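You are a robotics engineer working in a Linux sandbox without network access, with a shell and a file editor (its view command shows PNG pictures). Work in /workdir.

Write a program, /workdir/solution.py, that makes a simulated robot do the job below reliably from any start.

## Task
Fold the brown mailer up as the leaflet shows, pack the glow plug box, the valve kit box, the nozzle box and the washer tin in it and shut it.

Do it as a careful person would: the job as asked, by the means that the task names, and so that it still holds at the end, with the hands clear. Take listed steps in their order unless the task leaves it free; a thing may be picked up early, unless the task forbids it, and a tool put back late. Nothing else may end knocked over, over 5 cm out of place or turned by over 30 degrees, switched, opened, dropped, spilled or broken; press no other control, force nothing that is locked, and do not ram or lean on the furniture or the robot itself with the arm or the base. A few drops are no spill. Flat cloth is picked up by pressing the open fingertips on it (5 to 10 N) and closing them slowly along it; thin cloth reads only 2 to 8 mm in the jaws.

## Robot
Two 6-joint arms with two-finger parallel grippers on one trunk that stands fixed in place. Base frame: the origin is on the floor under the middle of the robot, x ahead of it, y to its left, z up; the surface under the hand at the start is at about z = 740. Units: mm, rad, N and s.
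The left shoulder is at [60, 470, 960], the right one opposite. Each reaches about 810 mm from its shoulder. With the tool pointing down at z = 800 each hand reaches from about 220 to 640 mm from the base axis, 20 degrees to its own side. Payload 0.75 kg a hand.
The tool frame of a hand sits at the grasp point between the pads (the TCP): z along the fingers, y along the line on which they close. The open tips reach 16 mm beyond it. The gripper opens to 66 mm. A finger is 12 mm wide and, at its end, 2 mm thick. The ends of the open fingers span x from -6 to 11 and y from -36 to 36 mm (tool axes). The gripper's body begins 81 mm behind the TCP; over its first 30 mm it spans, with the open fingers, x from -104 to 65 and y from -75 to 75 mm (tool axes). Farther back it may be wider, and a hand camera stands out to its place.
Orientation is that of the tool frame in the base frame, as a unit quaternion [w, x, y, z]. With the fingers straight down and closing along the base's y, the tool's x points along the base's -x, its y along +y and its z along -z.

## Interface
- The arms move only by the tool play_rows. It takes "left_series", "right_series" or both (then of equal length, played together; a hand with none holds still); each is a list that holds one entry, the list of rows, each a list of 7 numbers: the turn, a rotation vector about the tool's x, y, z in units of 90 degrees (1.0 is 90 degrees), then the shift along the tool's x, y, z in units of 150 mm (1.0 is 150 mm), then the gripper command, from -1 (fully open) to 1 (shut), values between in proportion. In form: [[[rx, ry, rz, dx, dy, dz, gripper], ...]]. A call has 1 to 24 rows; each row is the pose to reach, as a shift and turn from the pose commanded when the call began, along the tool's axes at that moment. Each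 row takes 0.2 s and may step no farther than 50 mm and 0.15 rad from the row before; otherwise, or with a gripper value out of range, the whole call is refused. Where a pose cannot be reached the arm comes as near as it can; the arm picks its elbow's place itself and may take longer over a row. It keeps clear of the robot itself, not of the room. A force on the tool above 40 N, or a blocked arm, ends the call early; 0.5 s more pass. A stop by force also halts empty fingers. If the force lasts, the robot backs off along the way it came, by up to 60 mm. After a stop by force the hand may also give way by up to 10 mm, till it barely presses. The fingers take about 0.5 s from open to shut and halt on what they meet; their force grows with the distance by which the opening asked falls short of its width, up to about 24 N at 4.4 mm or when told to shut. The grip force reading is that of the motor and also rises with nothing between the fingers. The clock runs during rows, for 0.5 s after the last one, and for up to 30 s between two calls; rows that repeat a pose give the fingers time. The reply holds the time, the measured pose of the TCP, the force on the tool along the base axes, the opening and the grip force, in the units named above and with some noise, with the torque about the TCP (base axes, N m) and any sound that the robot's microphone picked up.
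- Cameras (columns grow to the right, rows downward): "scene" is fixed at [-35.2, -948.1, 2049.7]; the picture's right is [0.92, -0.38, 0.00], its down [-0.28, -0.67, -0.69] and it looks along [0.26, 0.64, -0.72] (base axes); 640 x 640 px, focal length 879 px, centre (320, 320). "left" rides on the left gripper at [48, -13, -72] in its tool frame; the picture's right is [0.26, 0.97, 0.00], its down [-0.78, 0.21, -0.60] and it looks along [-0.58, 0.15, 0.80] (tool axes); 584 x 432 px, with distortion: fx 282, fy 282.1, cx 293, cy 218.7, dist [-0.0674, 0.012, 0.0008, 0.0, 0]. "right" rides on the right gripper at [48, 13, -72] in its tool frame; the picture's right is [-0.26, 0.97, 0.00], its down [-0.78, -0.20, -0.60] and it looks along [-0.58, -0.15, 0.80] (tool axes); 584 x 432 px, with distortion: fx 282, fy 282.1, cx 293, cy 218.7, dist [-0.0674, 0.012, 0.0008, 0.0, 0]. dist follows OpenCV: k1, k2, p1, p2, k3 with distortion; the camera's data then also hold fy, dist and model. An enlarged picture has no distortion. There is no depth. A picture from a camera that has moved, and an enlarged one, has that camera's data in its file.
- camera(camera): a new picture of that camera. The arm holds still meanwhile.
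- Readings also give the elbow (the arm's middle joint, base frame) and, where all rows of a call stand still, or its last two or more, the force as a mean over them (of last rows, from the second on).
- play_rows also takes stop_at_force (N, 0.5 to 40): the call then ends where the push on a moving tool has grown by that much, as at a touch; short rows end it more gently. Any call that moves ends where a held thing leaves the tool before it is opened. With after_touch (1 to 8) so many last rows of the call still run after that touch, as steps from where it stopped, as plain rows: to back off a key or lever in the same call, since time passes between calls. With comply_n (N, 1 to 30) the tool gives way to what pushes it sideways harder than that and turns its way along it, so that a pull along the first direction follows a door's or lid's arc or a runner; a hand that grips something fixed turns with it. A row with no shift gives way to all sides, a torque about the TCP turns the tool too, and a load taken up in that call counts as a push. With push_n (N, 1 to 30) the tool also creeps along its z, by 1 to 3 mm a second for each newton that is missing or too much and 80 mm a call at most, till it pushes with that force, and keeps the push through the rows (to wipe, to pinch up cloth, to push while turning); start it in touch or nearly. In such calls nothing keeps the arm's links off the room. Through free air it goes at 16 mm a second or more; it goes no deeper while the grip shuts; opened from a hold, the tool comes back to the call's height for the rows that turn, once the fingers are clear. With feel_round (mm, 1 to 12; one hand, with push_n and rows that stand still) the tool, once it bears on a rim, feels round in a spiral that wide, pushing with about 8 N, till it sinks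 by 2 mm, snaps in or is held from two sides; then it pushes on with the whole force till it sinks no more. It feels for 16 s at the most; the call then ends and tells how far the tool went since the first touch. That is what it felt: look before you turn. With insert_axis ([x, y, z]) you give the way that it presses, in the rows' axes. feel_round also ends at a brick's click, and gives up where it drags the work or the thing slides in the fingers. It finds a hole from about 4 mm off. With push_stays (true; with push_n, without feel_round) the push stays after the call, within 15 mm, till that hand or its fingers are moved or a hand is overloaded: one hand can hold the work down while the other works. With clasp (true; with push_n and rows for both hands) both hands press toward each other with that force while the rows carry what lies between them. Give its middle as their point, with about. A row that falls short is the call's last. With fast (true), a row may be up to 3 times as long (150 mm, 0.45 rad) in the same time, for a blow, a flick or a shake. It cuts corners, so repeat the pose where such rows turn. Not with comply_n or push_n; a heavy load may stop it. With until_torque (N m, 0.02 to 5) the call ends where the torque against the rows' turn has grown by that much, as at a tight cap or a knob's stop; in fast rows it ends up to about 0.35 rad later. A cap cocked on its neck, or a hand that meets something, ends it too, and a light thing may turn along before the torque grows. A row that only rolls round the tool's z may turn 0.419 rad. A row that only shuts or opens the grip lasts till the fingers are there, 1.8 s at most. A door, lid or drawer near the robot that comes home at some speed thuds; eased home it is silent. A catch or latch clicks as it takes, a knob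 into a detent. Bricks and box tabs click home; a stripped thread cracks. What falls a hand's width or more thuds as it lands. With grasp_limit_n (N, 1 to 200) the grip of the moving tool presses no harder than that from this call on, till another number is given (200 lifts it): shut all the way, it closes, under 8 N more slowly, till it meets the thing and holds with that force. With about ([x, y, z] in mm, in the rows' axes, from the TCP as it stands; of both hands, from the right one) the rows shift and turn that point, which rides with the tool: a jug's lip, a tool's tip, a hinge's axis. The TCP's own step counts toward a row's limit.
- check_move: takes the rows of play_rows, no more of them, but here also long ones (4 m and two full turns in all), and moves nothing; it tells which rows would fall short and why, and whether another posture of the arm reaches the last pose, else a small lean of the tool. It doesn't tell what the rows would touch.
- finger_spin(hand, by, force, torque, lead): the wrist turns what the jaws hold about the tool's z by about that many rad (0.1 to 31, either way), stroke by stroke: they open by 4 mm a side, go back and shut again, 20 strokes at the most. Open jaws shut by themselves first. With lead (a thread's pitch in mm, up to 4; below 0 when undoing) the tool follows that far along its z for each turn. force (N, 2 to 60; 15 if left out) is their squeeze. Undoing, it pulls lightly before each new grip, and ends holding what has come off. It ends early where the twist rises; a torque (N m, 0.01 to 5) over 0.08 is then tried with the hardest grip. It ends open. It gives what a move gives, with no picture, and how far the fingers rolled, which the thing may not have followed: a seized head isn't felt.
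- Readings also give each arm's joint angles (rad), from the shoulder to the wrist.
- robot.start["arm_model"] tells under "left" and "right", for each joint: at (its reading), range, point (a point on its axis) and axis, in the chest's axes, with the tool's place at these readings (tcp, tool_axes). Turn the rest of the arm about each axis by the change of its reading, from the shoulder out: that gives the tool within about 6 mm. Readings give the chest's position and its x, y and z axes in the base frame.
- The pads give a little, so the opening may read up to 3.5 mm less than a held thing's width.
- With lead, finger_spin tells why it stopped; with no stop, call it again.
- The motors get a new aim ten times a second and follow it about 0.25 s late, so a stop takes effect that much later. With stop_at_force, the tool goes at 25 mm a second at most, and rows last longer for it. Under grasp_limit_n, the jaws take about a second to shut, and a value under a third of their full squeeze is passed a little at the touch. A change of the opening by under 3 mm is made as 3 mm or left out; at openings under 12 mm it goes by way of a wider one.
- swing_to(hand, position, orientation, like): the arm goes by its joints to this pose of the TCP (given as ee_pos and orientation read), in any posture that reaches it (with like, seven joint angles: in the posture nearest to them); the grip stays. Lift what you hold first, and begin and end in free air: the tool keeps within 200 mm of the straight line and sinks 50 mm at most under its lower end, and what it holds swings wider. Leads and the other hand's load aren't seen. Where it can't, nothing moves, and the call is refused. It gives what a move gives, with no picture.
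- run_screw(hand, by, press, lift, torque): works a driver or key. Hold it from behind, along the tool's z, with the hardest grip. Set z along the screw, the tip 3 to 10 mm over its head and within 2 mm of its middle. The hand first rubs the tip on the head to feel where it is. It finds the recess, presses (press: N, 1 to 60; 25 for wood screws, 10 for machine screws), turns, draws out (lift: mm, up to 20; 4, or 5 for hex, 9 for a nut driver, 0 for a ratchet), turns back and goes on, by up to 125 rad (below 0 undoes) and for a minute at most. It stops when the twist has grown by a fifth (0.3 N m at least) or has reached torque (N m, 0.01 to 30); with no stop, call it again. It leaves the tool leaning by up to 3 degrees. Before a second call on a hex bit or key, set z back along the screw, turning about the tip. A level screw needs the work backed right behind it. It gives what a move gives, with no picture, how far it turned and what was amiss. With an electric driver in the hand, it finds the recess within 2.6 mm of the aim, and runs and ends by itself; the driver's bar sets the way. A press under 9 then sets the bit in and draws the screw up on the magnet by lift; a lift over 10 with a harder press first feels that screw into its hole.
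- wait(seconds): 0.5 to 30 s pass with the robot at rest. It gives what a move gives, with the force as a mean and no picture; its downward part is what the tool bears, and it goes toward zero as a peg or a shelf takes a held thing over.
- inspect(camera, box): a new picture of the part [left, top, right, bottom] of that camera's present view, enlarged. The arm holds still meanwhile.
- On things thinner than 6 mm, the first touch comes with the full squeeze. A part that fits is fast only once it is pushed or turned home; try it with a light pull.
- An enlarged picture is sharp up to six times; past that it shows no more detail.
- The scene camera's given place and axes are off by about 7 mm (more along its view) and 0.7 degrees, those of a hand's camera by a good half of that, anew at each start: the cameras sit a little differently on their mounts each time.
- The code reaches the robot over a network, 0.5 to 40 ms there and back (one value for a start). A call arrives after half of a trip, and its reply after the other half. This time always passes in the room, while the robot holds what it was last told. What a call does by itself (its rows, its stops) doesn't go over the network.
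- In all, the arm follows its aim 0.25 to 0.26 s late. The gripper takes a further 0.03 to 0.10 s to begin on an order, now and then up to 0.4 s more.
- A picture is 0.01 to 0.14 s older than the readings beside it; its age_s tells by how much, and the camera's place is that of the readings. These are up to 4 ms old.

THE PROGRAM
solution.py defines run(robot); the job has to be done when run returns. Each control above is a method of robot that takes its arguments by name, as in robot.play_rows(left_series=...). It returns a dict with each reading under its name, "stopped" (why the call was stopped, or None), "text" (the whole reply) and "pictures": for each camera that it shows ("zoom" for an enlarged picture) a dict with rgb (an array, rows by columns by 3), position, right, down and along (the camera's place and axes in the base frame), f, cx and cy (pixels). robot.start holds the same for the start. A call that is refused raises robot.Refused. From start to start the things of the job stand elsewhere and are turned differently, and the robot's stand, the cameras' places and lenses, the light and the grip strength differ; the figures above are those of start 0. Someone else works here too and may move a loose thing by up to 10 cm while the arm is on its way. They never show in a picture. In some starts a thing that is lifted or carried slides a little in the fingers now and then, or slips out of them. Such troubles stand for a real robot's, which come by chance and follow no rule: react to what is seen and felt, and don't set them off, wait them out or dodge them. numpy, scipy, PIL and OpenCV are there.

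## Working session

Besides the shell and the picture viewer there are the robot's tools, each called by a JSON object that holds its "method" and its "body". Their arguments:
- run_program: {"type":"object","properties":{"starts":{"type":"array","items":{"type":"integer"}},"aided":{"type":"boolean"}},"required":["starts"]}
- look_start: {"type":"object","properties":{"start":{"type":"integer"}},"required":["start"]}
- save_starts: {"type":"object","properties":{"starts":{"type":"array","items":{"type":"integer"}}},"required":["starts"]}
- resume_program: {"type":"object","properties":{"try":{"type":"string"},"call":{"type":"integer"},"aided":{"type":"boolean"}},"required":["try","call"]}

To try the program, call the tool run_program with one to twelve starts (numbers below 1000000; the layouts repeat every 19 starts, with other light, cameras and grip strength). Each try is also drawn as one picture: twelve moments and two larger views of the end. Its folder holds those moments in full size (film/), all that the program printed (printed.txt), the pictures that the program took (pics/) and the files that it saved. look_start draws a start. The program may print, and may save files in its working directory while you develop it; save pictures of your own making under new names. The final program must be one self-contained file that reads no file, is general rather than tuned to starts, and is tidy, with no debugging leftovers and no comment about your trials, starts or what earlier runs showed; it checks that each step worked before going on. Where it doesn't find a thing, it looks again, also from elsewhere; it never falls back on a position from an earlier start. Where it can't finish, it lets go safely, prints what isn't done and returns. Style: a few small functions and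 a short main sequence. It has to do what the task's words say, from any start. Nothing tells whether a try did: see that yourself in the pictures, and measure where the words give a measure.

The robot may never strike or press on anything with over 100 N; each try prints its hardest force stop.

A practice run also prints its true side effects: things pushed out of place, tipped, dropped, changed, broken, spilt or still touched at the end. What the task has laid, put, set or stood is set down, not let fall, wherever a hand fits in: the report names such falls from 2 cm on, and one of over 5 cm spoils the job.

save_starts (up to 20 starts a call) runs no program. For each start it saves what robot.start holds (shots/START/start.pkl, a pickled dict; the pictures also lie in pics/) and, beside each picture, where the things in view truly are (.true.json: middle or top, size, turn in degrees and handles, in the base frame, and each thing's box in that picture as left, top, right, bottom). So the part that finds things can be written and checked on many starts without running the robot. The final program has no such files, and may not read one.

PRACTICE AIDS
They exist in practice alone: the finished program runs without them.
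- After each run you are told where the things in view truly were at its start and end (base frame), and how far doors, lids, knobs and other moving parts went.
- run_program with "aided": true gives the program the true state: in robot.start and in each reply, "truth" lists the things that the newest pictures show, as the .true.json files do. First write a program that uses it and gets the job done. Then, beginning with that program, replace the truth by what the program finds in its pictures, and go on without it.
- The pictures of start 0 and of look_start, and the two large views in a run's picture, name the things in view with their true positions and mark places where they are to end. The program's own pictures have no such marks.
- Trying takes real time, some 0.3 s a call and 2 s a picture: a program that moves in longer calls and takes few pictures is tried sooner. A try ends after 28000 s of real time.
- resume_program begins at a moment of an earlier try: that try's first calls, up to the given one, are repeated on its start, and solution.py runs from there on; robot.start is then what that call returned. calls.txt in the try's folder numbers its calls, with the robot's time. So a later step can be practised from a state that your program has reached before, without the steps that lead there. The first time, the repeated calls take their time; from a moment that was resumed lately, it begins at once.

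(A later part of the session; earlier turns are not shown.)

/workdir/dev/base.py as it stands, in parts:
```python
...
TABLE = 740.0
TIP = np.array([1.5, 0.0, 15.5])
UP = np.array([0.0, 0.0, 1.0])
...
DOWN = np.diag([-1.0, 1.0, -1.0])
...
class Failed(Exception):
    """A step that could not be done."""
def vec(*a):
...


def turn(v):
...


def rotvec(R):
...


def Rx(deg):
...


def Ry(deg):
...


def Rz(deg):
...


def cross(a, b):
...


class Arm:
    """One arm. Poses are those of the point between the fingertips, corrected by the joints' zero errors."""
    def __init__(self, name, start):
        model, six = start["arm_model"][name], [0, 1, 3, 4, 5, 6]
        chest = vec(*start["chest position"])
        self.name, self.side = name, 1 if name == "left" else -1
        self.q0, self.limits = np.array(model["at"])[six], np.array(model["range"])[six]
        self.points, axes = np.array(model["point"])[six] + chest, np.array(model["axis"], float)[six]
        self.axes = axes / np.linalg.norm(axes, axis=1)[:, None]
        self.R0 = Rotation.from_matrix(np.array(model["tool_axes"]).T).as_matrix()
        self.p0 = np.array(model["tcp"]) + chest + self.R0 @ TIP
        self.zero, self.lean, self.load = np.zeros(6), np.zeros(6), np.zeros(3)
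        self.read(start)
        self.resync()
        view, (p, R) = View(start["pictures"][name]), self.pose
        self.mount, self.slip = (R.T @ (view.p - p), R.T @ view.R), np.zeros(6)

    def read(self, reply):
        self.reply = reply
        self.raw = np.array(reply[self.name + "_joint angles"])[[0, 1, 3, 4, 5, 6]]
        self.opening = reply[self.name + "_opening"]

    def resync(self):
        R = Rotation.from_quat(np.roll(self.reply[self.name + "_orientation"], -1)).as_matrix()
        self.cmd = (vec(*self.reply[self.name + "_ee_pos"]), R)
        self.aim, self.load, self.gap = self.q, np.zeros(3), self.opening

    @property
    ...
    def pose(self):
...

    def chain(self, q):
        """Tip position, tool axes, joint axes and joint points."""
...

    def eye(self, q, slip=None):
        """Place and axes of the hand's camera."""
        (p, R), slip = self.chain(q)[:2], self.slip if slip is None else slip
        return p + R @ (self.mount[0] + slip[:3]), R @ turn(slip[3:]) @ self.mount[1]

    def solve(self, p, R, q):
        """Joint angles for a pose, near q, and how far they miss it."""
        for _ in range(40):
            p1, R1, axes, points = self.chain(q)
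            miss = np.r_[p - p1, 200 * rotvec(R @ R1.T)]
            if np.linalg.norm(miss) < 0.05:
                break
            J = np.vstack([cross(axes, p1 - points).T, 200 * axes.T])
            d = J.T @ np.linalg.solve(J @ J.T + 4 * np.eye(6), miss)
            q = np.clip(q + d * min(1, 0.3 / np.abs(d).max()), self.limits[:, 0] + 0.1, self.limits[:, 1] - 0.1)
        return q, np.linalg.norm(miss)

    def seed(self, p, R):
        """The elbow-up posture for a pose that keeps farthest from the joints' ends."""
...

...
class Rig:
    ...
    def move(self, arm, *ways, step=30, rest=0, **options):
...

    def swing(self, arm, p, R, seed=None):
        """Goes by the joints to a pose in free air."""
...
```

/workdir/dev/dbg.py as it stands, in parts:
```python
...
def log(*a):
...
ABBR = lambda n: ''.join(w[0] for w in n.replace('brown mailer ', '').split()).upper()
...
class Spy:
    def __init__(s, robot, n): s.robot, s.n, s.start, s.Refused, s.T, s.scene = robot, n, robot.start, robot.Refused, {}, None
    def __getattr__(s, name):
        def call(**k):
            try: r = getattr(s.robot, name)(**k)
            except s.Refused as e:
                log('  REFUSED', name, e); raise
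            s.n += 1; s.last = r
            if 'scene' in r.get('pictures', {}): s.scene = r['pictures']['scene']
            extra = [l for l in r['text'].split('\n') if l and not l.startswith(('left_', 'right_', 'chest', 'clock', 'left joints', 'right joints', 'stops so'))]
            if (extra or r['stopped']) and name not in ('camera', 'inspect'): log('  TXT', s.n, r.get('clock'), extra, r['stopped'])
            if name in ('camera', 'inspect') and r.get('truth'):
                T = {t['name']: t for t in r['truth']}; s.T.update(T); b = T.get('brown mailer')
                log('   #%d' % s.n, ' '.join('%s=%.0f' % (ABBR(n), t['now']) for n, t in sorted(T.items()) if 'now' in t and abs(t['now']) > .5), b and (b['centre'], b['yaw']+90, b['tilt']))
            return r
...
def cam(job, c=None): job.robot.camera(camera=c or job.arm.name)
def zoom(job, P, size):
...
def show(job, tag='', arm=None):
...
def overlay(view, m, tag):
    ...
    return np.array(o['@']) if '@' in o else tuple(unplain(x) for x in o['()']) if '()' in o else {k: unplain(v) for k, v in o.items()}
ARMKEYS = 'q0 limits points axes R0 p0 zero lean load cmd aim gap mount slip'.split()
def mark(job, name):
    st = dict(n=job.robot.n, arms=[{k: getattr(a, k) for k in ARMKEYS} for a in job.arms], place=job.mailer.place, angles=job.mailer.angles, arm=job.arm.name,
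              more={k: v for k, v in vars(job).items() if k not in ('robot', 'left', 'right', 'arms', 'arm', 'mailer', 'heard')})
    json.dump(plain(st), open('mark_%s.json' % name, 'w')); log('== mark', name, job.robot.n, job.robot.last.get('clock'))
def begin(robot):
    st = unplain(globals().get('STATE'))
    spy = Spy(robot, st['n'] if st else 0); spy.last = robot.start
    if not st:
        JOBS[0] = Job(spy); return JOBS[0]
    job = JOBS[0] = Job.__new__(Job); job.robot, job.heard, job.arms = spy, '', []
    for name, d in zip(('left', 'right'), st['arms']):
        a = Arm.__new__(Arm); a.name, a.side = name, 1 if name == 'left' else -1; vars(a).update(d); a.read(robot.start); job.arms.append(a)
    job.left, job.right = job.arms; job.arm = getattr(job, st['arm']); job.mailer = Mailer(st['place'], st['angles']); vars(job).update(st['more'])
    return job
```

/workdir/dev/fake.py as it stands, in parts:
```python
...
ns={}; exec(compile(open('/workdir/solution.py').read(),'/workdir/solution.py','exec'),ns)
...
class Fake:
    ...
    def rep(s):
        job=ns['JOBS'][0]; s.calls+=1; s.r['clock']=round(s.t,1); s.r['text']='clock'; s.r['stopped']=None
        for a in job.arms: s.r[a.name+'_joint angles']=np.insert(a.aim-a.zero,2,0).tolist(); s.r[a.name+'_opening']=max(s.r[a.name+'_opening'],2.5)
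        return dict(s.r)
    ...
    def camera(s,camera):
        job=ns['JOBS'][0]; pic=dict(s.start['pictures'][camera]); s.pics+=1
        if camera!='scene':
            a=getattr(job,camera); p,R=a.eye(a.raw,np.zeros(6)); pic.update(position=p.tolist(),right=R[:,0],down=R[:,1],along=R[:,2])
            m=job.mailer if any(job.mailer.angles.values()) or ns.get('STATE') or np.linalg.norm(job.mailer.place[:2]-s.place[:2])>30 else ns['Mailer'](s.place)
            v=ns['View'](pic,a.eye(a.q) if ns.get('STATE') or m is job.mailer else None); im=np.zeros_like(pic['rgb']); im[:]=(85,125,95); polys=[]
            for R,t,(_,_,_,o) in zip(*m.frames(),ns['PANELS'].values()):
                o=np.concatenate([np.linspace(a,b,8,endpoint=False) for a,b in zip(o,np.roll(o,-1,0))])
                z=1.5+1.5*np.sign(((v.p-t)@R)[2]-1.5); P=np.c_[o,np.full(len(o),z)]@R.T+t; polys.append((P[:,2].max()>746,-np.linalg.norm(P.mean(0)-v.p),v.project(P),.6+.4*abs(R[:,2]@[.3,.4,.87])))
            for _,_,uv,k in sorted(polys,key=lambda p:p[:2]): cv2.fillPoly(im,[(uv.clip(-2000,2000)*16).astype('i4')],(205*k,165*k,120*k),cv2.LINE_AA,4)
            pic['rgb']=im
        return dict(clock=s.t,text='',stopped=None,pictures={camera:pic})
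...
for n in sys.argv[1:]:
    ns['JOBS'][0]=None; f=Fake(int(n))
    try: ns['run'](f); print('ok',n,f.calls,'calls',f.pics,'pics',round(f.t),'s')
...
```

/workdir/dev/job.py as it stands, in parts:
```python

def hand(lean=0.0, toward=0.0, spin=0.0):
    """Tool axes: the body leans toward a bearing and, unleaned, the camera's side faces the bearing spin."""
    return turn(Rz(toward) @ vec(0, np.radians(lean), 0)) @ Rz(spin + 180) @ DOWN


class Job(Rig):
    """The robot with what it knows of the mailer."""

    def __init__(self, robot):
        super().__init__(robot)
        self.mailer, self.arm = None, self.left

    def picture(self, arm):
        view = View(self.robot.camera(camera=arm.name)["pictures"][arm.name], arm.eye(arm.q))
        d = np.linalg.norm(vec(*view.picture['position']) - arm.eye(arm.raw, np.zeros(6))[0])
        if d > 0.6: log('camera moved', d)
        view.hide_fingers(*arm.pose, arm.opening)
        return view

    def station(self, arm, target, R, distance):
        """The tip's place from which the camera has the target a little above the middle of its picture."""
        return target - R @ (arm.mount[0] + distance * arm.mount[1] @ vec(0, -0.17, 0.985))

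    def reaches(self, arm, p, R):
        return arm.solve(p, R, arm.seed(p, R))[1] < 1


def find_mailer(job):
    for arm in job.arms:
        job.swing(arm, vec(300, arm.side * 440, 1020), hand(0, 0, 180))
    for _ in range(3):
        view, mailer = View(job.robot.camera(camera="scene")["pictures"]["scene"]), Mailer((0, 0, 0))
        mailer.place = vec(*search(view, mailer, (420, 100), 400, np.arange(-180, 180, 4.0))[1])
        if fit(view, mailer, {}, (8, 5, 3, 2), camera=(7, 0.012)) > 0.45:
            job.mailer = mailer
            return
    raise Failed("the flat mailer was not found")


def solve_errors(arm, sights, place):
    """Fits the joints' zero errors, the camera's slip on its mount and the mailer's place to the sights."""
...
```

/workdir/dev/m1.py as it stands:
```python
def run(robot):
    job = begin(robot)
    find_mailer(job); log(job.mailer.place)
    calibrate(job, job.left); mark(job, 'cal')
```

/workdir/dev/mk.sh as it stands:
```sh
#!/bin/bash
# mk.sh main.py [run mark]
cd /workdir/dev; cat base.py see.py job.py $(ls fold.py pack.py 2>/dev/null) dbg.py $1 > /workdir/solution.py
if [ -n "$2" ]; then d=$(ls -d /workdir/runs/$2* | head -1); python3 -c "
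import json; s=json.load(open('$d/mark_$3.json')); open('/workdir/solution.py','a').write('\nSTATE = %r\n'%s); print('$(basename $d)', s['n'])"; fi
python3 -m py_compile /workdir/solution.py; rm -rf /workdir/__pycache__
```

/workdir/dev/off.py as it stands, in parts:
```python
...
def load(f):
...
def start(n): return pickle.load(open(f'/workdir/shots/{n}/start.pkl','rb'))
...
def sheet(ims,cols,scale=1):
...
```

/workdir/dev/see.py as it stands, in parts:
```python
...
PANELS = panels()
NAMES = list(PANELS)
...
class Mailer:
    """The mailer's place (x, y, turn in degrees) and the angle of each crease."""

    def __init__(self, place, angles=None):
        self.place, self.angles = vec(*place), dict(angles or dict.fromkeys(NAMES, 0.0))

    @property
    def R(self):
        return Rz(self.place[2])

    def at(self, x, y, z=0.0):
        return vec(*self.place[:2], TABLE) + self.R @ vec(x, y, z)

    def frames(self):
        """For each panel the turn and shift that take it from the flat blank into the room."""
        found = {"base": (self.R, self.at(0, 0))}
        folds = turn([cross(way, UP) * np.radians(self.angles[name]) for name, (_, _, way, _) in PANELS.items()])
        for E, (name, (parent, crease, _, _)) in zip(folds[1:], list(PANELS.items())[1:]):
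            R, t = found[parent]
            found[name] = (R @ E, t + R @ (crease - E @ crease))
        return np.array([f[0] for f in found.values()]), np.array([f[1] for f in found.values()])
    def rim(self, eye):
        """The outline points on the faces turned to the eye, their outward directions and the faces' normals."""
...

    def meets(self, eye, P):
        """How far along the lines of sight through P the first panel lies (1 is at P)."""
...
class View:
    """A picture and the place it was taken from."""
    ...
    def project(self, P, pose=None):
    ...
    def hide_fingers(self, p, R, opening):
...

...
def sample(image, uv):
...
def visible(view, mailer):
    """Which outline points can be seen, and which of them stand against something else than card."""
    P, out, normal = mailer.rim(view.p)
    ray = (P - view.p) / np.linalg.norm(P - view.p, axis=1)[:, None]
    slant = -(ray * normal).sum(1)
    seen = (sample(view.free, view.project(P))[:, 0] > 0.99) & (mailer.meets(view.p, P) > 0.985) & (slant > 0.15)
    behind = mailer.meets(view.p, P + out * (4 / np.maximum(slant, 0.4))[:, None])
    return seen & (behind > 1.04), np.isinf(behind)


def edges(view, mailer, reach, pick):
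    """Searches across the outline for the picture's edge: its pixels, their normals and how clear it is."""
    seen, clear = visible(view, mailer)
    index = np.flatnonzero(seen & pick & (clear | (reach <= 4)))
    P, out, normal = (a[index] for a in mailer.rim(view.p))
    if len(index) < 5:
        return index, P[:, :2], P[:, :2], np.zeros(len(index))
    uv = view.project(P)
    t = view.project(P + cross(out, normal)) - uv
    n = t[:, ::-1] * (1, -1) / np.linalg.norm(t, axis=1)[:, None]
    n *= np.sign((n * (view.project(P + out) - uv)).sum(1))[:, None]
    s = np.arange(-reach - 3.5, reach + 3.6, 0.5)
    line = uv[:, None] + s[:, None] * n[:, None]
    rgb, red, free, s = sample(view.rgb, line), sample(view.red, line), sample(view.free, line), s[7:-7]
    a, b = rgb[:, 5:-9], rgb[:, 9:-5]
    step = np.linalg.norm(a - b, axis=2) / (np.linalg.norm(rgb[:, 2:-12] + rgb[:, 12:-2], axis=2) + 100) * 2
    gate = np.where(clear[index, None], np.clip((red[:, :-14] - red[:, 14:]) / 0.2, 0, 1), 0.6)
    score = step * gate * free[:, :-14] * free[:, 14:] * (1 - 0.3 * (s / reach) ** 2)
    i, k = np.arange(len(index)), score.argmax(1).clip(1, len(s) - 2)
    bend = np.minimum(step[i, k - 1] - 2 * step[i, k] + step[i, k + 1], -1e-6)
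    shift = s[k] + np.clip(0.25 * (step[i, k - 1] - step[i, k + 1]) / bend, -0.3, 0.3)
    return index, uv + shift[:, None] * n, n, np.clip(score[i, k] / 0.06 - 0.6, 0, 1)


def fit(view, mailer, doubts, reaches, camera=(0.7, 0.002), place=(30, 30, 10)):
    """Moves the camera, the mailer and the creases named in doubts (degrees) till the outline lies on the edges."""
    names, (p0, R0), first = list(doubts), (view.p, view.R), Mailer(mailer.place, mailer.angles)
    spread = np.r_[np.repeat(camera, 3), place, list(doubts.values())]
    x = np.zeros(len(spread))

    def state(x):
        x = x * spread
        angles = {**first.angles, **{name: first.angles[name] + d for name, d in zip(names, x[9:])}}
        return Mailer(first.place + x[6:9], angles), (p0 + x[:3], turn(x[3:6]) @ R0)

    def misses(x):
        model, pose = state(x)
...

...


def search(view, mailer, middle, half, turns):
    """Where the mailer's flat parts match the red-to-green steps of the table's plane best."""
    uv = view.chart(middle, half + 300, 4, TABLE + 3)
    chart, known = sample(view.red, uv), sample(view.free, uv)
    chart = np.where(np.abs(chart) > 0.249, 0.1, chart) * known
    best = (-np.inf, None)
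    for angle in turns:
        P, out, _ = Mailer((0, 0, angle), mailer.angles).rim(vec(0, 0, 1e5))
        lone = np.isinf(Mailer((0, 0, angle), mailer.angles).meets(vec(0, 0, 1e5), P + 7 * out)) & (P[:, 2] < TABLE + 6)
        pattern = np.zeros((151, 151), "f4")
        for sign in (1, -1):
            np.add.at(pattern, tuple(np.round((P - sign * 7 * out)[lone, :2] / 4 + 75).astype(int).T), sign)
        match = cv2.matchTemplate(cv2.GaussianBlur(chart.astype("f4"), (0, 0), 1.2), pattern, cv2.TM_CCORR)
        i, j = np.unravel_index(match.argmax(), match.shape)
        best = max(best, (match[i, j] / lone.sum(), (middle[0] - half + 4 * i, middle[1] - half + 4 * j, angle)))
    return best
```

```bash
cd /workdir/dev; python3 - <<'E'
import re
b=open('base.py').read()
b=b.replace("TIP = np.array([1.5, 0.0, 15.5])","TIP = np.array([3.0, 0.0, 15.5])")
b=b.replace('''        self.zero, self.lean, self.load = np.zeros(6), np.zeros(6), np.zeros(3)
        self.read(start)
        self.resync()
        view, (p, R) = View(start["pictures"][name]), self.pose
        self.mount, self.slip = (R.T @ (view.p - p), R.T @ view.R), np.zeros(6)

    def read(self, reply):
        self.reply = reply
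        self.raw = np.array(reply[self.name + "_joint angles"])[[0, 1, 3, 4, 5, 6]]
        self.opening = reply[self.name + "_opening"]

    def resync(self):
        R = Rotation.from_quat(np.roll(self.reply[self.name + "_orientation"], -1)).as_matrix()
        self.cmd = (vec(*self.reply[self.name + "_ee_pos"]), R)
        self.aim, self.load, self.gap = self.q, np.zeros(3), self.opening
''','''        self.zero, self.lean, self.load = np.zeros(6), np.zeros(6), np.zeros(3)
        self.read(start)
        self.resync()
        view = View(start["pictures"][name])
        self.mount = self.lens = (self.R0.T @ (view.p - self.p0), self.R0.T @ view.R)

    def read(self, reply):
        R = Rotation.from_quat(np.roll(reply[self.name + "_orientation"], -1)).as_matrix()
        self.reply, self.tcp, self.opening = reply, (vec(*reply[self.name + "_ee_pos"]), R), reply[self.name + "_opening"]
        self.raw = self.solve(self.tcp[0] + R @ TIP, R, np.delete(reply[self.name + "_joint angles"], 2), 0)[0]

    def resync(self):
        self.cmd, self.aim, self.load, self.gap = self.tcp, self.q, np.zeros(3), self.opening
''')
b=b.replace('''    def eye(self, q, slip=None):
        """Place and axes of the hand's camera."""
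        (p, R), slip = self.chain(q)[:2], self.slip if slip is None else slip
        return p + R @ (self.mount[0] + slip[:3]), R @ turn(slip[3:]) @ self.mount[1]

    def solve(self, p, R, q):''','''    def eye(self, q):
        """Place and axes of the hand's camera."""
        p, R = self.chain(q)[:2]
        return p + R @ self.lens[0], R @ self.lens[1]

    def solve(self, p, R, q, margin=0.1):''')
b=b.replace("self.limits[:, 0] + 0.1, self.limits[:, 1] - 0.1","self.limits[:, 0] + margin, self.limits[:, 1] - margin")
open('base.py','w').write(b)

s=open('see.py').read()
s=s.replace('''    """The mailer's place (x, y, turn in degrees) and the angle of each crease."""

    def __init__(self, place, angles=None):
        self.place, self.angles = vec(*place), dict(angles or dict.fromkeys(NAMES, 0.0))

    @property
    def R(self):
        return Rz(self.place[2])

    def at(self, x, y, z=0.0):
        return vec(*self.place[:2], TABLE) + self.R @ vec(x, y, z)
''','''    """The place and axes of the mailer's base and the angle of each crease."""

    def __init__(self, p, R, angles=None):
        self.p, self.R, self.angles = p, R, dict(angles or dict.fromkeys(NAMES, 0.0))

    @property
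    def bearing(self):
        return np.degrees(np.arctan2(self.R[1, 0], self.R[0, 0]))

    def at(self, x, y, z=0.0):
        return self.p + self.R @ vec(x, y, z)

    def bent(self, angles):
        return Mailer(self.p, self.R, {**self.angles, **angles})
''')
i=s.index('def fit(view'); j=s.index('def search(')
s=s[:i]+'''def settle(misses, x, weight, noise):
    """A robust Gauss-Newton step on parameters of unit spread; gives them and the misses that remain."""
    e = misses(x)
    J = np.stack([(misses(x + d) - e) / 1e-3 for d in np.eye(len(x)) * 1e-3], 1)
    for _ in range(4):
        w = weight / (1 + (e / noise) ** 2) ** 2 / (2 * noise) ** 2
        d = -np.linalg.solve(J.T @ (J * w[:, None]) + np.eye(len(x)), J.T @ (w * e) + x)
        x, e = x + d, e + J @ d
    return x, e


def fit(view, first, doubts, reaches, spread=(20, 20, 1.5, 0.005, 0.005, 0.1)):
    """Moves the mailer and the creases named in doubts (degrees) till the outline lies on the picture's edges."""
    spread = np.r_[spread, list(doubts.values())]
    x = np.zeros(len(spread))

    def model(x):
        x = x * spread
        angles = {**first.angles, **{name: first.angles[name] + d for name, d in zip(doubts, x[6:])}}
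        return Mailer(first.p + x[:3], turn(x[3:6]) @ first.R, angles)

    for reach in reaches:
        index, uv, n, weight = edges(view, model(x), reach)
        x, e = settle(lambda x: ((view.project(model(x).rim(view.p)[0][index]) - uv) * n).sum(1), x, weight, max(reach / 4, 0.6))
    view.matched = (index, (weight > 0.3) & (np.abs(e) < 1.5))
    return model(x), view.matched[1].sum() / max(len(index), 60)


def fit_lens(arm, pictures):
    """Finds how the camera truly sits on the hand from the outline of the open fingers."""
    view, spread = View({**pictures[0], "rgb": np.max([p["rgb"] for p in pictures], 0)}), np.repeat([3.5, 0.005], 3)
    lines = (((-5, 0, 0), (10, 0, 0), 0.15, 0.85), ((5, 2.4, 0), (0.21, 0.4, -1), 2, 30), ((-5, 0, 0), (-0.35, 0.09, -1), 2, 30))
    P, along = np.array([[(vec(*p) + vec(0, arm.opening / 2, 0) + k * vec(*d)) * (1, s, 1), vec(*d) * (1, s, 1)]
                         for s in (1, -1) for p, d, a, b in lines for k in np.linspace(a, b, 9)]).transpose(1, 0, 2)
    x, lens = np.zeros(6), lambda x: (arm.mount[0] + x[:3] * spread[:3], turn(x[3:] * spread[3:]) @ arm.mount[1])
    for reach in (40, 25, 15, 8, 4, 3, 2):
        uv = view.project(P, lens(x))
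        n = (view.project(P + along / 10, lens(x)) - uv)[:, ::-1] * (1, -1)
        n *= (np.sign((n * (uv - uv.reshape(2, -1, 2).mean(1).repeat(27, 0))).sum(1)) / np.linalg.norm(n, axis=1))[:, None]
        s = np.arange(-reach - 1, reach + 1.1, 0.25)
        light = sample(view.rgb.max(2), uv[:, None] + s[:, None] * n[:, None])
        rise = light[:, 8:] - light[:, :-8]
        uv = uv + s[4:-4][rise.argmax(1), None] * n
        x, e = settle(lambda x: ((view.project(P, lens(x)) - uv) * n).sum(1), x, rise.max(1) > 15, max(reach / 4, 0.4))
    if (np.abs(e) < 1).mean() < 0.7:
        raise Failed(f"the {arm.name} fingers were not found in the picture")
    arm.lens = lens(x)


'''+s[j:]
s=s.replace("def edges(view, mailer, reach, pick):","def edges(view, mailer, reach):").replace("seen & pick & (","seen & (")
i=s.index('def search(')
s=s[:i]+'''def search(view, mailer, middle, half, turns):
    """Where the mailer's flat parts match the red-to-green steps of the table's plane best."""
    uv = view.chart(middle, half + 300, 4, TABLE + 3)
    chart, known = sample(view.red, uv), sample(view.free, uv)
    chart = cv2.GaussianBlur((np.where(np.abs(chart) > 0.249, 0.1, chart) * known).astype("f4"), (0, 0), 1.2)
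    level, sky, best = Mailer(np.zeros(3), np.eye(3), mailer.angles), vec(0, 0, 1e5), (-np.inf,)
    P, out, _ = level.rim(sky)
    lone = np.isinf(level.meets(sky, P + 7 * out)) & (P[:, 2] < 6)
    for angle in turns:
        pattern = np.zeros((151, 151), "f4")
        for sign in (1, -1):
            np.add.at(pattern, tuple(np.round(((P - sign * 7 * out)[lone] @ Rz(angle).T)[:, :2] / 4 + 75).astype(int).T), sign)
        match = cv2.matchTemplate(chart, pattern, cv2.TM_CCORR)
        i, j = np.unravel_index(match.argmax(), match.shape)
        best = max(best, (match[i, j], middle[0] - half + 4 * i, middle[1] - half + 4 * j, angle))
    return Mailer(vec(*best[1:3], TABLE), Rz(best[3]), mailer.angles)
'''
open('see.py','w').write(s)

open('job.py','w').write('''

def hand(lean=0.0, toward=0.0, spin=0.0):
    """Tool axes: the body leans toward a bearing and, unleaned, the camera's side faces the bearing spin."""
    return turn(Rz(toward) @ vec(0, np.radians(lean), 0)) @ Rz(spin + 180) @ DOWN


class Job(Rig):
    """The robot with what it knows of the mailer."""

    def __init__(self, robot):
        super().__init__(robot)
        self.mailer, self.arm = None, self.left

    def picture(self, arm):
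        view = View(self.robot.camera(camera=arm.name)["pictures"][arm.name])
        R = view.R @ arm.mount[1].T
        arm.raw = arm.solve(view.p - R @ arm.mount[0], R, arm.raw, 0)[0]
        view.p, view.R = arm.eye(arm.q)
        view.hide_fingers(*arm.pose, arm.opening)
        return view

    def station(self, arm, target, R, distance):
        """The tip's place from which the camera has the target a little above the middle of its picture."""
        return target - R @ (arm.mount[0] + distance * arm.mount[1] @ vec(0, -0.17, 0.985))

    def reaches(self, arm, p, R):
        return arm.solve(p, R, arm.seed(p, R))[1] < 1


def find_mailer(job):
    for arm in job.arms:
        job.swing(arm, vec(300, arm.side * 440, 1020), hand(0, 0, 180))
    for _ in range(3):
        view = View(job.robot.camera(camera="scene")["pictures"]["scene"])
        rough = search(view, Mailer(None, None), (420, 100), 400, np.arange(-180, 180, 4.0))
        mailer, quality = fit(view, rough, {}, (8, 5, 3, 2), (30, 30, 0.1, 0.012, 0.012, 0.1))
        if quality > 0.45:
            job.mailer = Mailer(mailer.p, Rz(mailer.bearing))
            return
    raise Failed("the flat mailer was not found")


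def solve_zeros(arm, sights, first):
    """Fits the joints' zero errors and the mailer's place to the sights."""
    def model(x):
        return Mailer(first.p + vec(*x[6:8], 0) * 50, Rz(x[8] * 10) @ first.R)

    def misses(x):
        mailer, out = model(x), [x]
        for raw, p, R in sights:
            p1, R1 = arm.eye(raw + x[:6] * 0.05)
            out += [(p1 + R1 @ p - mailer.at(50, 0)) / 0.8, rotvec(R1 @ R @ mailer.R.T) / 0.004]
        return np.concatenate(out)

    x = least_squares(misses, np.zeros(9), loss="soft_l1", f_scale=2).x
    arm.zero = x[:6] * 0.05
    return model(x), np.abs(misses(x)[9:]).max()


def calibrate(job, arm):
    """Learns the arm's errors from pictures of the flat blank taken in several postures."""
    sights, pictures = [], []
    for lean, toward, spin in ((20, 180, 0), (0, 0, 180), (35, 90, 270), (0, 0, 90), (40, 0, 180), (0, 0, 270),
                               (35, 270, 90), (25, 0, 90), (20, 90, 180)):
        R = job.mailer.R @ hand(lean, toward, spin)
        p = job.station(arm, job.mailer.at(50, 0), R, 290)
        if p[2] < TABLE + 110 or not job.reaches(arm, p, R):
            continue
        job.swing(arm, p, R)
        view = job.picture(arm)
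        pictures.append(view.picture)
        rough = search(view, job.mailer, job.mailer.p, 140, job.mailer.bearing + np.arange(-12, 13, 1.5))
        for reaches in ((24, 16, 10, 6, 4, 3, 2), (40, 30, 24, 16, 10, 6, 4, 3, 2)):
            seen, quality = fit(view, rough, {}, reaches, (20, 20, 15, 0.06, 0.06, 0.06))
            if quality > 0.7:
                sights.append((arm.raw, view.R.T @ (seen.at(50, 0) - view.p), view.R.T @ seen.R))
                if len(sights) > 2:
                    fit_lens(arm, pictures)
                job.mailer, worst = solve_zeros(arm, sights, job.mailer)
                log('cal', lean, toward, spin, round(quality, 2), job.mailer.p, round(job.mailer.bearing, 1), round(worst, 1), arm.zero*1000, arm.lens[0]-arm.mount[0])
                break
    arm.aim = arm.q
''')
d=open('dbg.py').read()
d=d.replace("gap mount slip","gap mount lens").replace("place=job.mailer.place,","place=(job.mailer.p, job.mailer.R),").replace("Mailer(st['place'], st['angles'])","Mailer(*st['place'], st['angles'])")
open('dbg.py','w').write(d)
f=open('fake.py').read()
f=f.replace("p,R=a.eye(a.raw,np.zeros(6));","p,R=a.chain(a.raw)[:2]; p,R=p+R@a.mount[0],R@a.mount[1];")
f=f.replace("np.linalg.norm(job.mailer.place[:2]-s.place[:2])>30 else ns['Mailer'](s.place)","np.linalg.norm(job.mailer.p[:2]-s.place[:2])>30 else ns['Mailer'](np.r_[s.place[:2],740],ns['Rz'](s.place[2]))")
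f=f.replace("for a in job.arms: s.r[a.name+'_joint angles']=np.insert(a.aim-a.zero,2,0).tolist();","for a in job.arms: p,R=a.chain(a.aim-a.zero)[:2]; s.r[a.name+'_ee_pos']=(p-R@ns['TIP']).tolist(); s.r[a.name+'_orientation']=np.roll(Rot.from_matrix(R).as_quat(),1).tolist(); s.r[a.name+'_joint angles']=np.insert(a.aim-a.zero,2,0).tolist();")
f=f.replace("ns['JOBS'][0]=None;","ns['JOBS'][0]=None; ns['fit_lens']=lambda *a:None;")
open('fake.py','w').write(f)
open('m1.py','w').write('''def run(robot):
    job = begin(robot)
    find_mailer(job); log(job.mailer.p)
    calibrate(job, job.left); mark(job, 'cal')
    for spin in (157.5, 67.5):
        p = vec(330, 150, 900); R = hand(43, 67.5, spin) if spin < 100 else hand(43, 67.5, spin)
        job.swing(job.left, p, R); zoom(job, p - R[:, 2]*80, 330); log('pose', job.left.pose[0].tolist(), job.left.pose[1].tolist())
''')
E
./mk.sh m1.py; time python3 fake.py 0; cat /tmp/fk/log.txt; cat maps.py
```

```text
ok 0 12 calls 9 pics 24 s
[366.4 213.9 740. ]
cal 20 180 0 0.99 [366.7 225.4 740. ] 3.7 0.0 [ 3.8  3.   0.2 -0.4 -1.1 -0.1] [0. 0. 0.]
cal 0 0 180 0.95 [366.4 226.6 740. ] 3.9 0.2 [ 0.6 -0.1  3.6  0.9 -1.5 -0.9] [0. 0. 0.]
cal 35 90 270 1.0 [367.3 226.5 740. ] 3.8 0.8 [ 0.1  0.5  3.1  0.2 -2.4 -2.7] [0. 0. 0.]
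cal 0 0 90 0.99 [367.5 226.8 740. ] 3.8 1.0 [ 0.1  0.9  2.5 -0.6 -2.3 -2.1] [0. 0. 0.]
cal 0 0 270 0.99 [368.  226.2 740. ] 3.9 1.1 [ 0.1  2.2  0.7 -0.2 -2.1 -1.7] [0. 0. 0.]
cal 35 270 90 0.99 [368.3 226.2 740. ] 3.9 1.2 [ 0.2  3.3 -0.8 -0.8 -1.6 -0.7] [0. 0. 0.]
cal 25 0 90 0.99 [368.1 226.4 740. ] 3.9 1.2 [ 0.1  2.1  0.8 -0.8 -2.2 -0.7] [0. 0. 0.]
cal 20 90 180 0.96 [368.2 226.5 740. ] 3.9 1.3 [ 0.1  3.1 -0.8 -0.9 -1.  -0.5] [0. 0. 0.]
== mark cal 19 20
pose [330.0000013003791, 150.0000001712616, 900.0000041405729] [[-0.9238795381007373, 0.279876938836453, -0.2609894599141974], [0.3826834188709619, 0.6756827411787616, -0.630084307211651], [6.582305297431085e-09, -0.6819983375204742, -0.7313537226399472]]
pose [329.99999448369846, 150.00000671676042, 899.999996239404] [[0.27987694975533584, 0.9238795413415318, -0.2609894367330013], [0.6756827051389079, -0.382683411046989, -0.6300843506115731], [-0.6819983687457147, 3.751330438135199e-08, -0.7313536935219388]]
import pickle,cv2,numpy as np,json,sys
ims=[]
for n in map(int,sys.argv[1:]):
    s=pickle.load(open(f'/workdir/shots/{n}/start.pkl','rb')); c=s['pictures']['scene']
    k=0.45; W,H=int(1150*k),int(850*k)
    u,v=np.meshgrid(np.arange(W),np.arange(H)); P=np.stack([900-v/k,750-u/k,np.full(u.shape,740.)],-1)
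    d=P-np.array(c['position']); z=d@np.array(c['along'])
    im=cv2.remap(np.ascontiguousarray(c['rgb'][...,::-1]),(c['cx']+c['f']*(d@np.array(c['right']))/z).astype('f4'),(c['cy']+c['f']*(d@np.array(c['down']))/z).astype('f4'),cv2.INTER_LINEAR)
    im=(255*(im/255.)**.75).astype('u1')
    px=lambda x,y:(int((750-y)*k),int((900-x)*k))
    for y,col in((470,(0,255,255)),(-470,(255,0,255))):
        for r in(590,740): cv2.circle(im,px(60,y),int(r*k),col,1)
    cv2.putText(im,str(n),(5,20),0,.7,(255,255,255),2); ims.append(im)
while len(ims)%3: ims.append(ims[0]*0)
cv2.imwrite('/workdir/pics/m.png',np.vstack([np.hstack(ims[i:i+3]) for i in range(0,len(ims),3)]))
real	0m4.029s
user	0m3.852s
sys	0m0.184s
```

{"method": "run_program", "body": {"starts": [0], "aided": true}}

```text
start 0: the program ran to its end; ended at 29 s after 23 calls; force stops 0; side effects: none; picture: runs/020_start0/film.png
truly, at the start (base frame, mm): brown mailer middle [368.0, 226.0, 741.0], turned -86.0 degrees; glow plug box middle [544.0, -130.0, 762.0], turned -83.0 degrees; brown mailer inside top [372.0, 227.0, 743.0], turned -86.0 degrees; valve kit box middle [478.0, -105.0, 761.0], turned -83.0 degrees; nozzle box middle [362.0, -106.0, 762.0], turned -89.0 degrees; washer tin middle [418.0, -182.0, 761.0], turned -86.0 degrees; spares board middle [452.0, -137.0, 746.0], turned -86.0 degrees; blue cloth middle [396.0, -345.0, 758.0], its own corners [[513.0, -305.0, 751.0], [476.0, -386.0, 741.0], [299.0, -335.0, 741.0], [396.0, -254.0, 748.0]], 26% lying open; brown mailer right front ear middle [294.0, 108.0, 741.0], turned to -0.0 degrees (shut 90.0, open 0.0); brown mailer right outer wall middle [376.0, 104.0, 741.0], turned to -0.0 degrees (shut 90.0, open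 0.0); brown mailer right wall top middle [378.0, 72.0, 741.0], turned to 0.0 degrees (shut 90.0, open 0.0); brown mailer front wall middle [285.0, 221.0, 741.0], turned to 0.0 degrees (shut 90.0, open 0.0); brown mailer right inner wall middle [380.0, 40.0, 741.0], turned to 0.0 degrees (shut 90.0, open 0.0); brown mailer right back ear middle [456.0, 118.0, 741.0], turned to 0.0 degrees (shut 90.0, open 0.0); brown mailer back wall middle [451.0, 232.0, 741.0], turned to -0.0 degrees (shut 90.0, open 0.0); brown mailer left front ear middle [279.0, 335.0, 741.0], turned to -0.0 degrees (shut 90.0, open 0.0)
truly, at the end (base frame, mm): brown mailer middle [368.0, 226.0, 741.0], turned -86.0 degrees; glow plug box middle [544.0, -130.0, 762.0], turned -83.0 degrees; brown mailer inside top [372.0, 227.0, 743.0], turned -86.0 degrees; valve kit box middle [478.0, -105.0, 761.0], turned -83.0 degrees; nozzle box middle [362.0, -106.0, 762.0], turned -89.0 degrees; washer tin middle [418.0, -182.0, 761.0], turned -86.0 degrees; brown mailer right outer wall middle [376.0, 104.0, 741.0], turned to -0.0 degrees (shut 90.0, open 0.0); brown mailer right front ear middle [294.0, 108.0, 741.0], turned to -0.0 degrees (shut 90.0, open 0.0); brown mailer front wall middle [285.0, 221.0, 741.0], turned to 0.0 degrees (shut 90.0, open 0.0); brown mailer right wall top middle [378.0, 72.0, 741.0], turned to 0.0 degrees (shut 90.0, open 0.0); brown mailer right back ear middle [456.0, 118.0, 741.0], turned to 0.0 degrees (shut 90.0, open 0.0); brown mailer right inner wall middle [380.0, 40.0, 741.0], turned to 0.0 degrees (shut 90.0, open 0.0); brown mailer back wall middle [451.0, 232.0, 741.0], turned to -0.0 degrees (shut 90.0, open 0.0); brown mailer left front ear middle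 [279.0, 335.0, 741.0], turned to -0.0 degrees (shut 90.0, open 0.0); brown mailer left outer wall middle [360.0, 349.0, 741.0], turned to -0.0 degrees (shut 90.0, open 0.0); brown mailer right lid wing middle [539.0, 134.0, 741.0], turned to 0.0 degrees (shut 90.0, open 0.0)
truly, parts that move: brown mailer right front ear turns from 90 (shut) to 0 (open) degrees: -0 at the start, -0 to -0 on the way, -0 at the end; brown mailer right outer wall turns from 90 (shut) to 0 (open) degrees: -0 at the start, -0 to -0 on the way, -0 at the end; brown mailer right wall top turns from 90 (shut) to 0 (open) degrees: 0 at the start, 0 to 0 on the way, 0 at the end; brown mailer front wall turns from 90 (shut) to 0 (open) degrees: 0 at the start, 0 to 0 on the way, 0 at the end; brown mailer right inner wall turns from 90 (shut) to 0 (open) degrees: 0 at the start, 0 to 0 on the way, 0 at the end; brown mailer right back ear turns from 90 (shut) to 0 (open) degrees: 0 at the start, 0 to 0 on the way, 0 at the end; brown mailer back wall turns from 90 (shut) to 0 (open) degrees: -0 at the start, -0 to -0 on the way, -0 at the end; brown mailer left front ear turns from 90 (shut) to 0 (open) degrees: -0 at the start, -0 to -0 on the way, -0 at the end
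```

```bash
cd /workdir/dev; grep -v '#' ../runs/020_start0/log.txt | cut -c1-170; cat > t7.py <<'E'
exec(open('off.py').read())
import re
poses=[eval('('+l[5:].replace('] [[','],[[')+')') for l in open('../runs/020_start0/log.txt') if l.startswith('pose')]
ims=[]
for f,(p,R) in zip(sorted(glob.glob('../runs/020_start0/pics/*zoom*.png')),poses):
    v=View(load(f)); p,R=np.array(p),np.array(R); im=np.ascontiguousarray(v.picture['rgb'][...,::-1]); im=(255*(im/255.)**.55).astype('u1')
    ax=0 if len(ims)==0 else 1
    for a in range(-120,121,20):
        for z in range(-220,1,20):
            q=vec(0,0,z); q[1-ax]=a; u=v.project(p+R@q); cv2.circle(im,(int(u[0]),int(u[1])),3 if a==0 or z%100==0 else 2,(0,0,255) if a>0 else (0,255,255),-1)
    ims.append(im)
sheet(ims,2)
E
python3 t7.py
```

```text
[366.2 214.5 740. ]
cal 20 180 0 0.8 [363.2 225.7 740. ] 3.6 0.1 [  2.8   4.9  11.1 -25.7  39.4 -14.8] [0. 0. 0.]
cal 0 0 180 0.86 [377.6 205.7 740. ] 0.4 5.3 [   5.    89.7 -115.7   14.8   76.9  -96.7] [0. 0. 0.]
cal 35 90 270 0.81 [360.5 218.9 740. ] 2.0 5.2 [ 11.4  24.5 -35.5   8.6  69.  -62.2] [-0.8 -3.3  3.8]
cal 0 0 90 0.91 [360.9 217.9 740. ] 2.2 5.4 [ 10.   26.7 -36.7  10.7  67.5 -59.5] [-0.8 -3.3  3.7]
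cal 0 0 270 0.86 [359.7 220.6 740. ] 2.4 5.2 [  8.1  18.5 -25.3   8.6  62.5 -59.7] [-0.8 -3.3  3.7]
cal 35 270 90 0.84 [357.7 220.9 740. ] 2.4 5.1 [  7.7  11.  -15.8  10.9  59.9 -59.8] [-0.8 -3.3  3.8]
cal 25 0 90 0.92 [359.5 221.3 740. ] 2.6 5.2 [  4.7  15.5 -21.9   9.2  62.4 -58.2] [-0.7 -3.3  3.7]
cal 20 90 180 0.94 [359.5 221.7 740. ] 2.9 5.4 [  3.1  15.9 -22.2  10.3  63.7 -56.4] [-0.7 -3.3  3.7]
== mark cal 19 None
pose [330.3643984535321, 150.76156817919423, 900.5782400154459] [[-0.9229894736151516, 0.28255705294323774, -0.26125072904713215], [0.3848234468031222, 0.6756529197898912
pose [329.9038305886285, 150.03480145196175, 900.1919430506882] [[0.2715233882571982, 0.9258273199467935, -0.26290458966984387], [0.6780887858621922, -0.37788000308639597
```

View /workdir/pics/m.png

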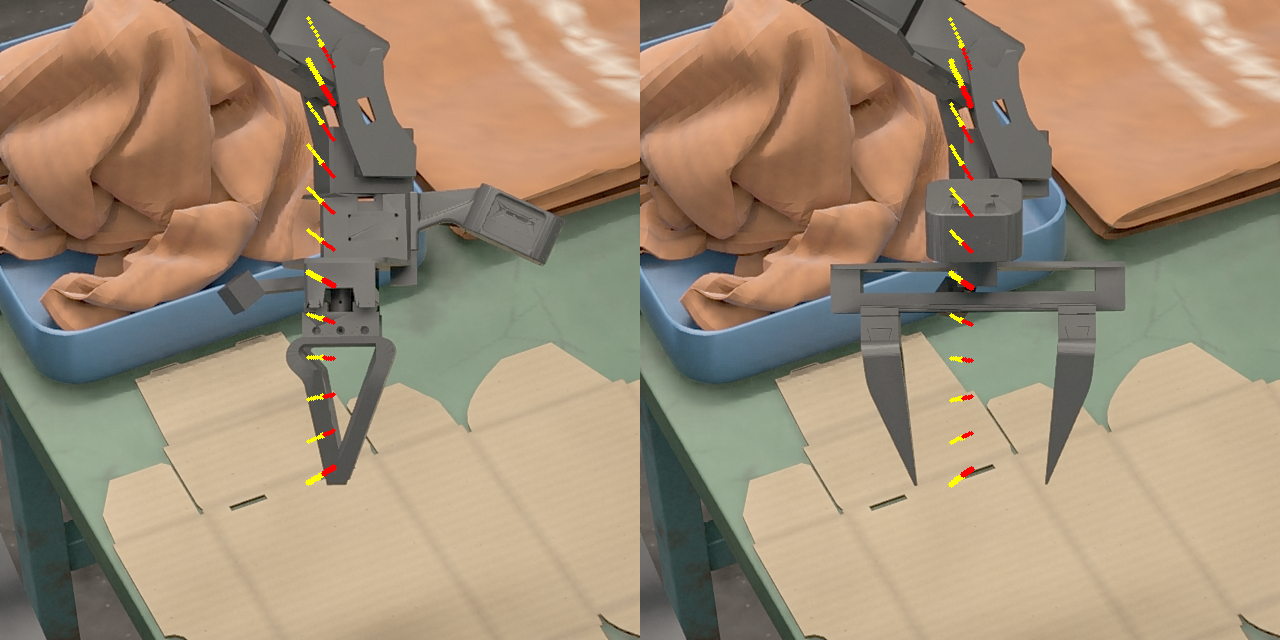

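```bash
cd /workdir/dev; cat > fold.py <<'E'


def block(near, far, step=7):
    """Points filling a tapered block given by two rectangles (z, x from, x to, y from, y to)."""
    points = []
    for f in np.linspace(0, 1, int(abs(far[0] - near[0]) / step) + 2):
        z, x0, x1, y0, y1 = vec(*near) * (1 - f) + vec(*far) * f
        xs, ys = (np.linspace(a, b, int((b - a) / step) + 2) for a, b in ((x0, x1), (y0, y1)))
        points += [(x, y, z) for x in xs for y in ys if f in (0, 1) or x in (x0, x1) or y in (y0, y1)]
    return np.array(points)


JAW = np.vstack([block((0, -5, 5, 0, 2.4), (-62, -28, 20, 5, 27)), block((-68, -30, 25, 5, 27), (-88, -22, 17, 5, 27), 12)])
BODY = np.vstack([block((z0, *span), (z1, *span), 14) for z0, z1, *span in (
    (-88, -115, -22, 17, -75, 75), (-87, -108, 30, 61, -25, 25), (-113, -235, -40, 15, -28, 28), (-112, -153, -115, -50, -24, 24))])


def depth_in(mailer, P, skip=()):
    """The distance of the nearest of the points from the mailer's panels, those in skip aside."""
    least = np.inf
    for name, R, t in zip(NAMES, *mailer.frames()):
        if name not in skip and (abs(R[2, 2]) < 0.99 or (R @ PANELS[name][1] + t)[2] > TABLE + 12):
            outline, L = PANELS[name][3], (P - t) @ R
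            side = np.roll(outline, -1, 0) - outline
            out = side[:, ::-1] * (1, -1) / np.linalg.norm(side, axis=1)[:, None]
            beyond = (L[:, :2] @ out.T - (outline * out).sum(1)).max(1).clip(0)
            least = min(least, np.hypot(beyond, L[:, 2] - 1.5).min() - 1.5)
    return least


class Crease:
    """Coordinates at a crease: x points the way the panel lies when flat, y along the crease, z to the inside."""

    def __init__(self, mailer, name):
        parent, at, way, outline = PANELS[name]
        R, t = (a[NAMES.index(parent)] for a in mailer.frames())
        self.p, self.R = R @ at + t, R @ np.c_[way, cross(UP, way), UP]
        self.angle, self.width = mailer.angles[name], ((outline - at[:2]) @ way[:2]).max()

    def point(self, x, y, z=0.0, angle=0.0):
        return self.p + self.R @ Ry(-angle) @ vec(x, y, z)

    def axes(self, roll, lean, flip):
        """Tool axes with the jaws across the crease, rolled about it and leaning along it."""
        return self.R @ Ry(-roll) @ Rx(lean) @ Rz(90 * flip) @ DOWN


def look(job, doubts, arm=None, spread=(8, 8, 3, 0.01, 0.01, 0.03), reaches=(24, 16, 10, 6, 4, 3, 2)):
    view = job.picture(arm or job.arm)
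    m, quality = fit(view, job.mailer, doubts, reaches, spread)
    log('look', round(quality, 2), view.matched[1].sum(), job.mailer.R.T @ (m.p - job.mailer.p), round(m.bearing - job.mailer.bearing, 1), {k: round(m.angles[k]) for k in doubts})
    overlay(view, m, '%03d' % job.robot.n)
    job.mailer = m
E
python3 - <<'E'
d=open('/workdir/dev/dbg.py').read()
d=d.replace("if name in ('camera', 'inspect') and r.get('truth'):","if r.get('truth'):")
d=d.replace("""                log('   #%d' % s.n, ' '.join('%s=%.0f' % (ABBR(n), t['now']) for n, t in sorted(T.items()) if 'now' in t and abs(t['now']) > .5), b and (b['centre'], b['yaw']+90, b['tilt']))""",
"""                line = ' '.join('%s=%.0f' % (ABBR(n), t['now']) for n, t in sorted(T.items()) if 'now' in t and abs(t['now']) > .5) + ' ' + str(b and (*b['centre'], b['yaw']+90, b['tilt']))
                if line != s.line: log('   #%d' % s.n, line)
                s.line = line""").replace("s.T, s.scene = robot, n, robot.start, robot.Refused, {}, None","s.T, s.scene, s.line = robot, n, robot.start, robot.Refused, {}, None, ''")
open('/workdir/dev/dbg.py','w').write(d)
E
cat > m3.py <<'E'
def run(robot):
    job = begin(robot); arm = job.arm
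    name, y, d, lean, flip = 'wingL', 0, 12, 0, 1
    def pose(c, roll, gap, press, up=0):
        A = c.point(-d, y, 1.5 + up + 5*abs(np.sin(np.radians(lean))))
        return (A + c.R @ Ry(-roll) @ vec(gap/2, 0, 0), c.axes(roll, lean, flip), gap, -press*UP)
    c = Crease(job.mailer, name)
    job.swing(arm, *pose(c, -1.5, 66, 0, 120)[:2])
    job.move(arm, pose(c, -1.5, 66, 0, 45), rest=1); look(job, {}); c = Crease(job.mailer, name); show(job, 'hover')
    job.move(arm, pose(c, -1.5, 66, 0, 8), rest=1); look(job, {}); c = Crease(job.mailer, name); show(job, 'near')
    job.move(arm, pose(c, -1.5, 66, 0), pose(c, -1.5, 66, 7), pose(c, -1.5, 66, 14), step=4, rest=1); show(job, 'down'); cam(job)
    mark(job, 'down')
    r = c.width
    shut = lambda w: (w[0], w[1], 0, w[3])
    job.move(arm, shut(pose(c, -1.5, r+d, 14)), step=1, rest=4, grasp_limit_n=8); show(job, 'shut'); cam(job)
    for th in (15, 30, 45, 60, 75):
        e = vec(d + r*np.cos(np.radians(th)), r*np.sin(np.radians(th)) - 1.5)
        job.move(arm, shut(pose(c, np.degrees(np.arctan2(e[1], e[0])), np.hypot(*e), 14)), step=5, rest=1); show(job, str(th)); 
        if th % 30: cam(job)
    zoom(job, c.p, 330)
    job.move(arm, pose(c, 50, 66, 14), rest=2); job.move(arm, pose(c, 30, 66, 7), pose(c, 10, 66, 0, 10), pose(c, 0, 66, 0, 60)); 
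    job.mailer.angles[name] = 35; look(job, {name: 15}); mark(job, 'one')
E
./mk.sh m3.py 020 cal; python3 fake.py 0
```

```text
020_start0 19
0 FAILED File "/workdir/solution.py", line 638, in run
    job.move(arm, shut(pose(c, np.degrees(np.arctan2(e[1], e[0])), np.hypot(*e), 14)), step=5, rest=1); show(job, str(th));
    ~~~~~~~~^^^^^^^^^^^^^^^^^^^^^^^^^^^^^^^^^^^^^^^^^^^^^^^^^^^^^^^^^^^^^^^^^^^^^^^^^^^^^^^^^^^^^^^^^^
  File "/workdir/solution.py", line 178, in move
    rows = self.trace(arm, ways, step)
  File "/workdir/solution.py", line 151, in trace
    raise Failed(f"the {arm.name} hand cannot reach {np.round(p1)}")
Failed: the left hand cannot reach [530. 319. 764.]
```

```bash
cd /workdir/dev; python3 - <<'E'
exec(open('off.py').read())
for n in (0,3):
  for h in ('left','right'):
    a=Arm(h,start(n)); p,R,A,P=a.chain(np.zeros(6)); print(p,R.ravel(),A.ravel(),P.ravel(),a.limits.ravel())
E
```

```text
[ 122.36  469.88 1775.25] [ 1.  0. -0. -0.  1.  0.  0. -0.  1.] [ 0.  0. -1. -0.  1.  0. -0.  1. -0.  0.  0. -1. -0.  1.  0.  0. -0. -1.] [  60.    469.9   911.9    60.    469.9   960.    119.53  469.9  1259.96  119.5   469.95 1459.98  119.44  469.9  1559.99  119.45  469.95 1664.72] [-3.05  3.05 -1.82  1.22  0.03  3.11 -3.05  3.05 -1.83  2.2  -3.05  3.05]
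[ 122.39 -470.18 1775.24] [ 1. -0. -0.  0.  1. -0.  0.  0.  1.] [ 0.  0.  1. -0.  1.  0. -0.  1. -0. -0. -0.  1. -0.  1.  0. -0. -0.  1.] [  60.   -470.1   912.     60.   -470.1   960.    119.55 -470.13 1260.03  119.58 -470.07 1460.03  119.55 -470.15 1559.99  119.49 -470.15 1664.72] [-3.05  3.05 -1.82  1.22  0.03  3.11 -3.05  3.05 -1.83  2.2  -3.05  3.05]
[ 122.54  469.89 1775.27] [ 1.  0. -0. -0.  1. -0.  0.  0.  1.] [ 0.  0. -1. -0.  1.  0. -0.  1. -0. -0.  0. -1. -0.  1. -0. -0.  0. -1.] [  60.1   469.9   912.     60.1   469.9   960.    119.63  469.92 1259.97  119.6   469.86 1459.95  119.63  469.92 1560.    119.64  469.85 1664.74] [-3.05  3.05 -1.82  1.22  0.03  3.11 -3.05  3.05 -1.83  2.2  -3.05  3.05]
[ 122.58 -469.96 1775.3 ] [ 1. -0. -0.  0.  1.  0.  0. -0.  1.] [ 0.  0.  1. -0.  1.  0. -0.  1.  0. -0.  0.  1.  0.  1. -0.  0.  0.  1.] [  60.1  -470.1   911.9    60.1  -470.1   960.    119.61 -470.05 1260.04  119.66 -470.06 1460.05  119.64 -470.07 1560.05  119.71 -470.06 1664.78] [-3.05  3.05 -1.82  1.22  0.03  3.11 -3.05  3.05 -1.83  2.2  -3.05  3.05]
```

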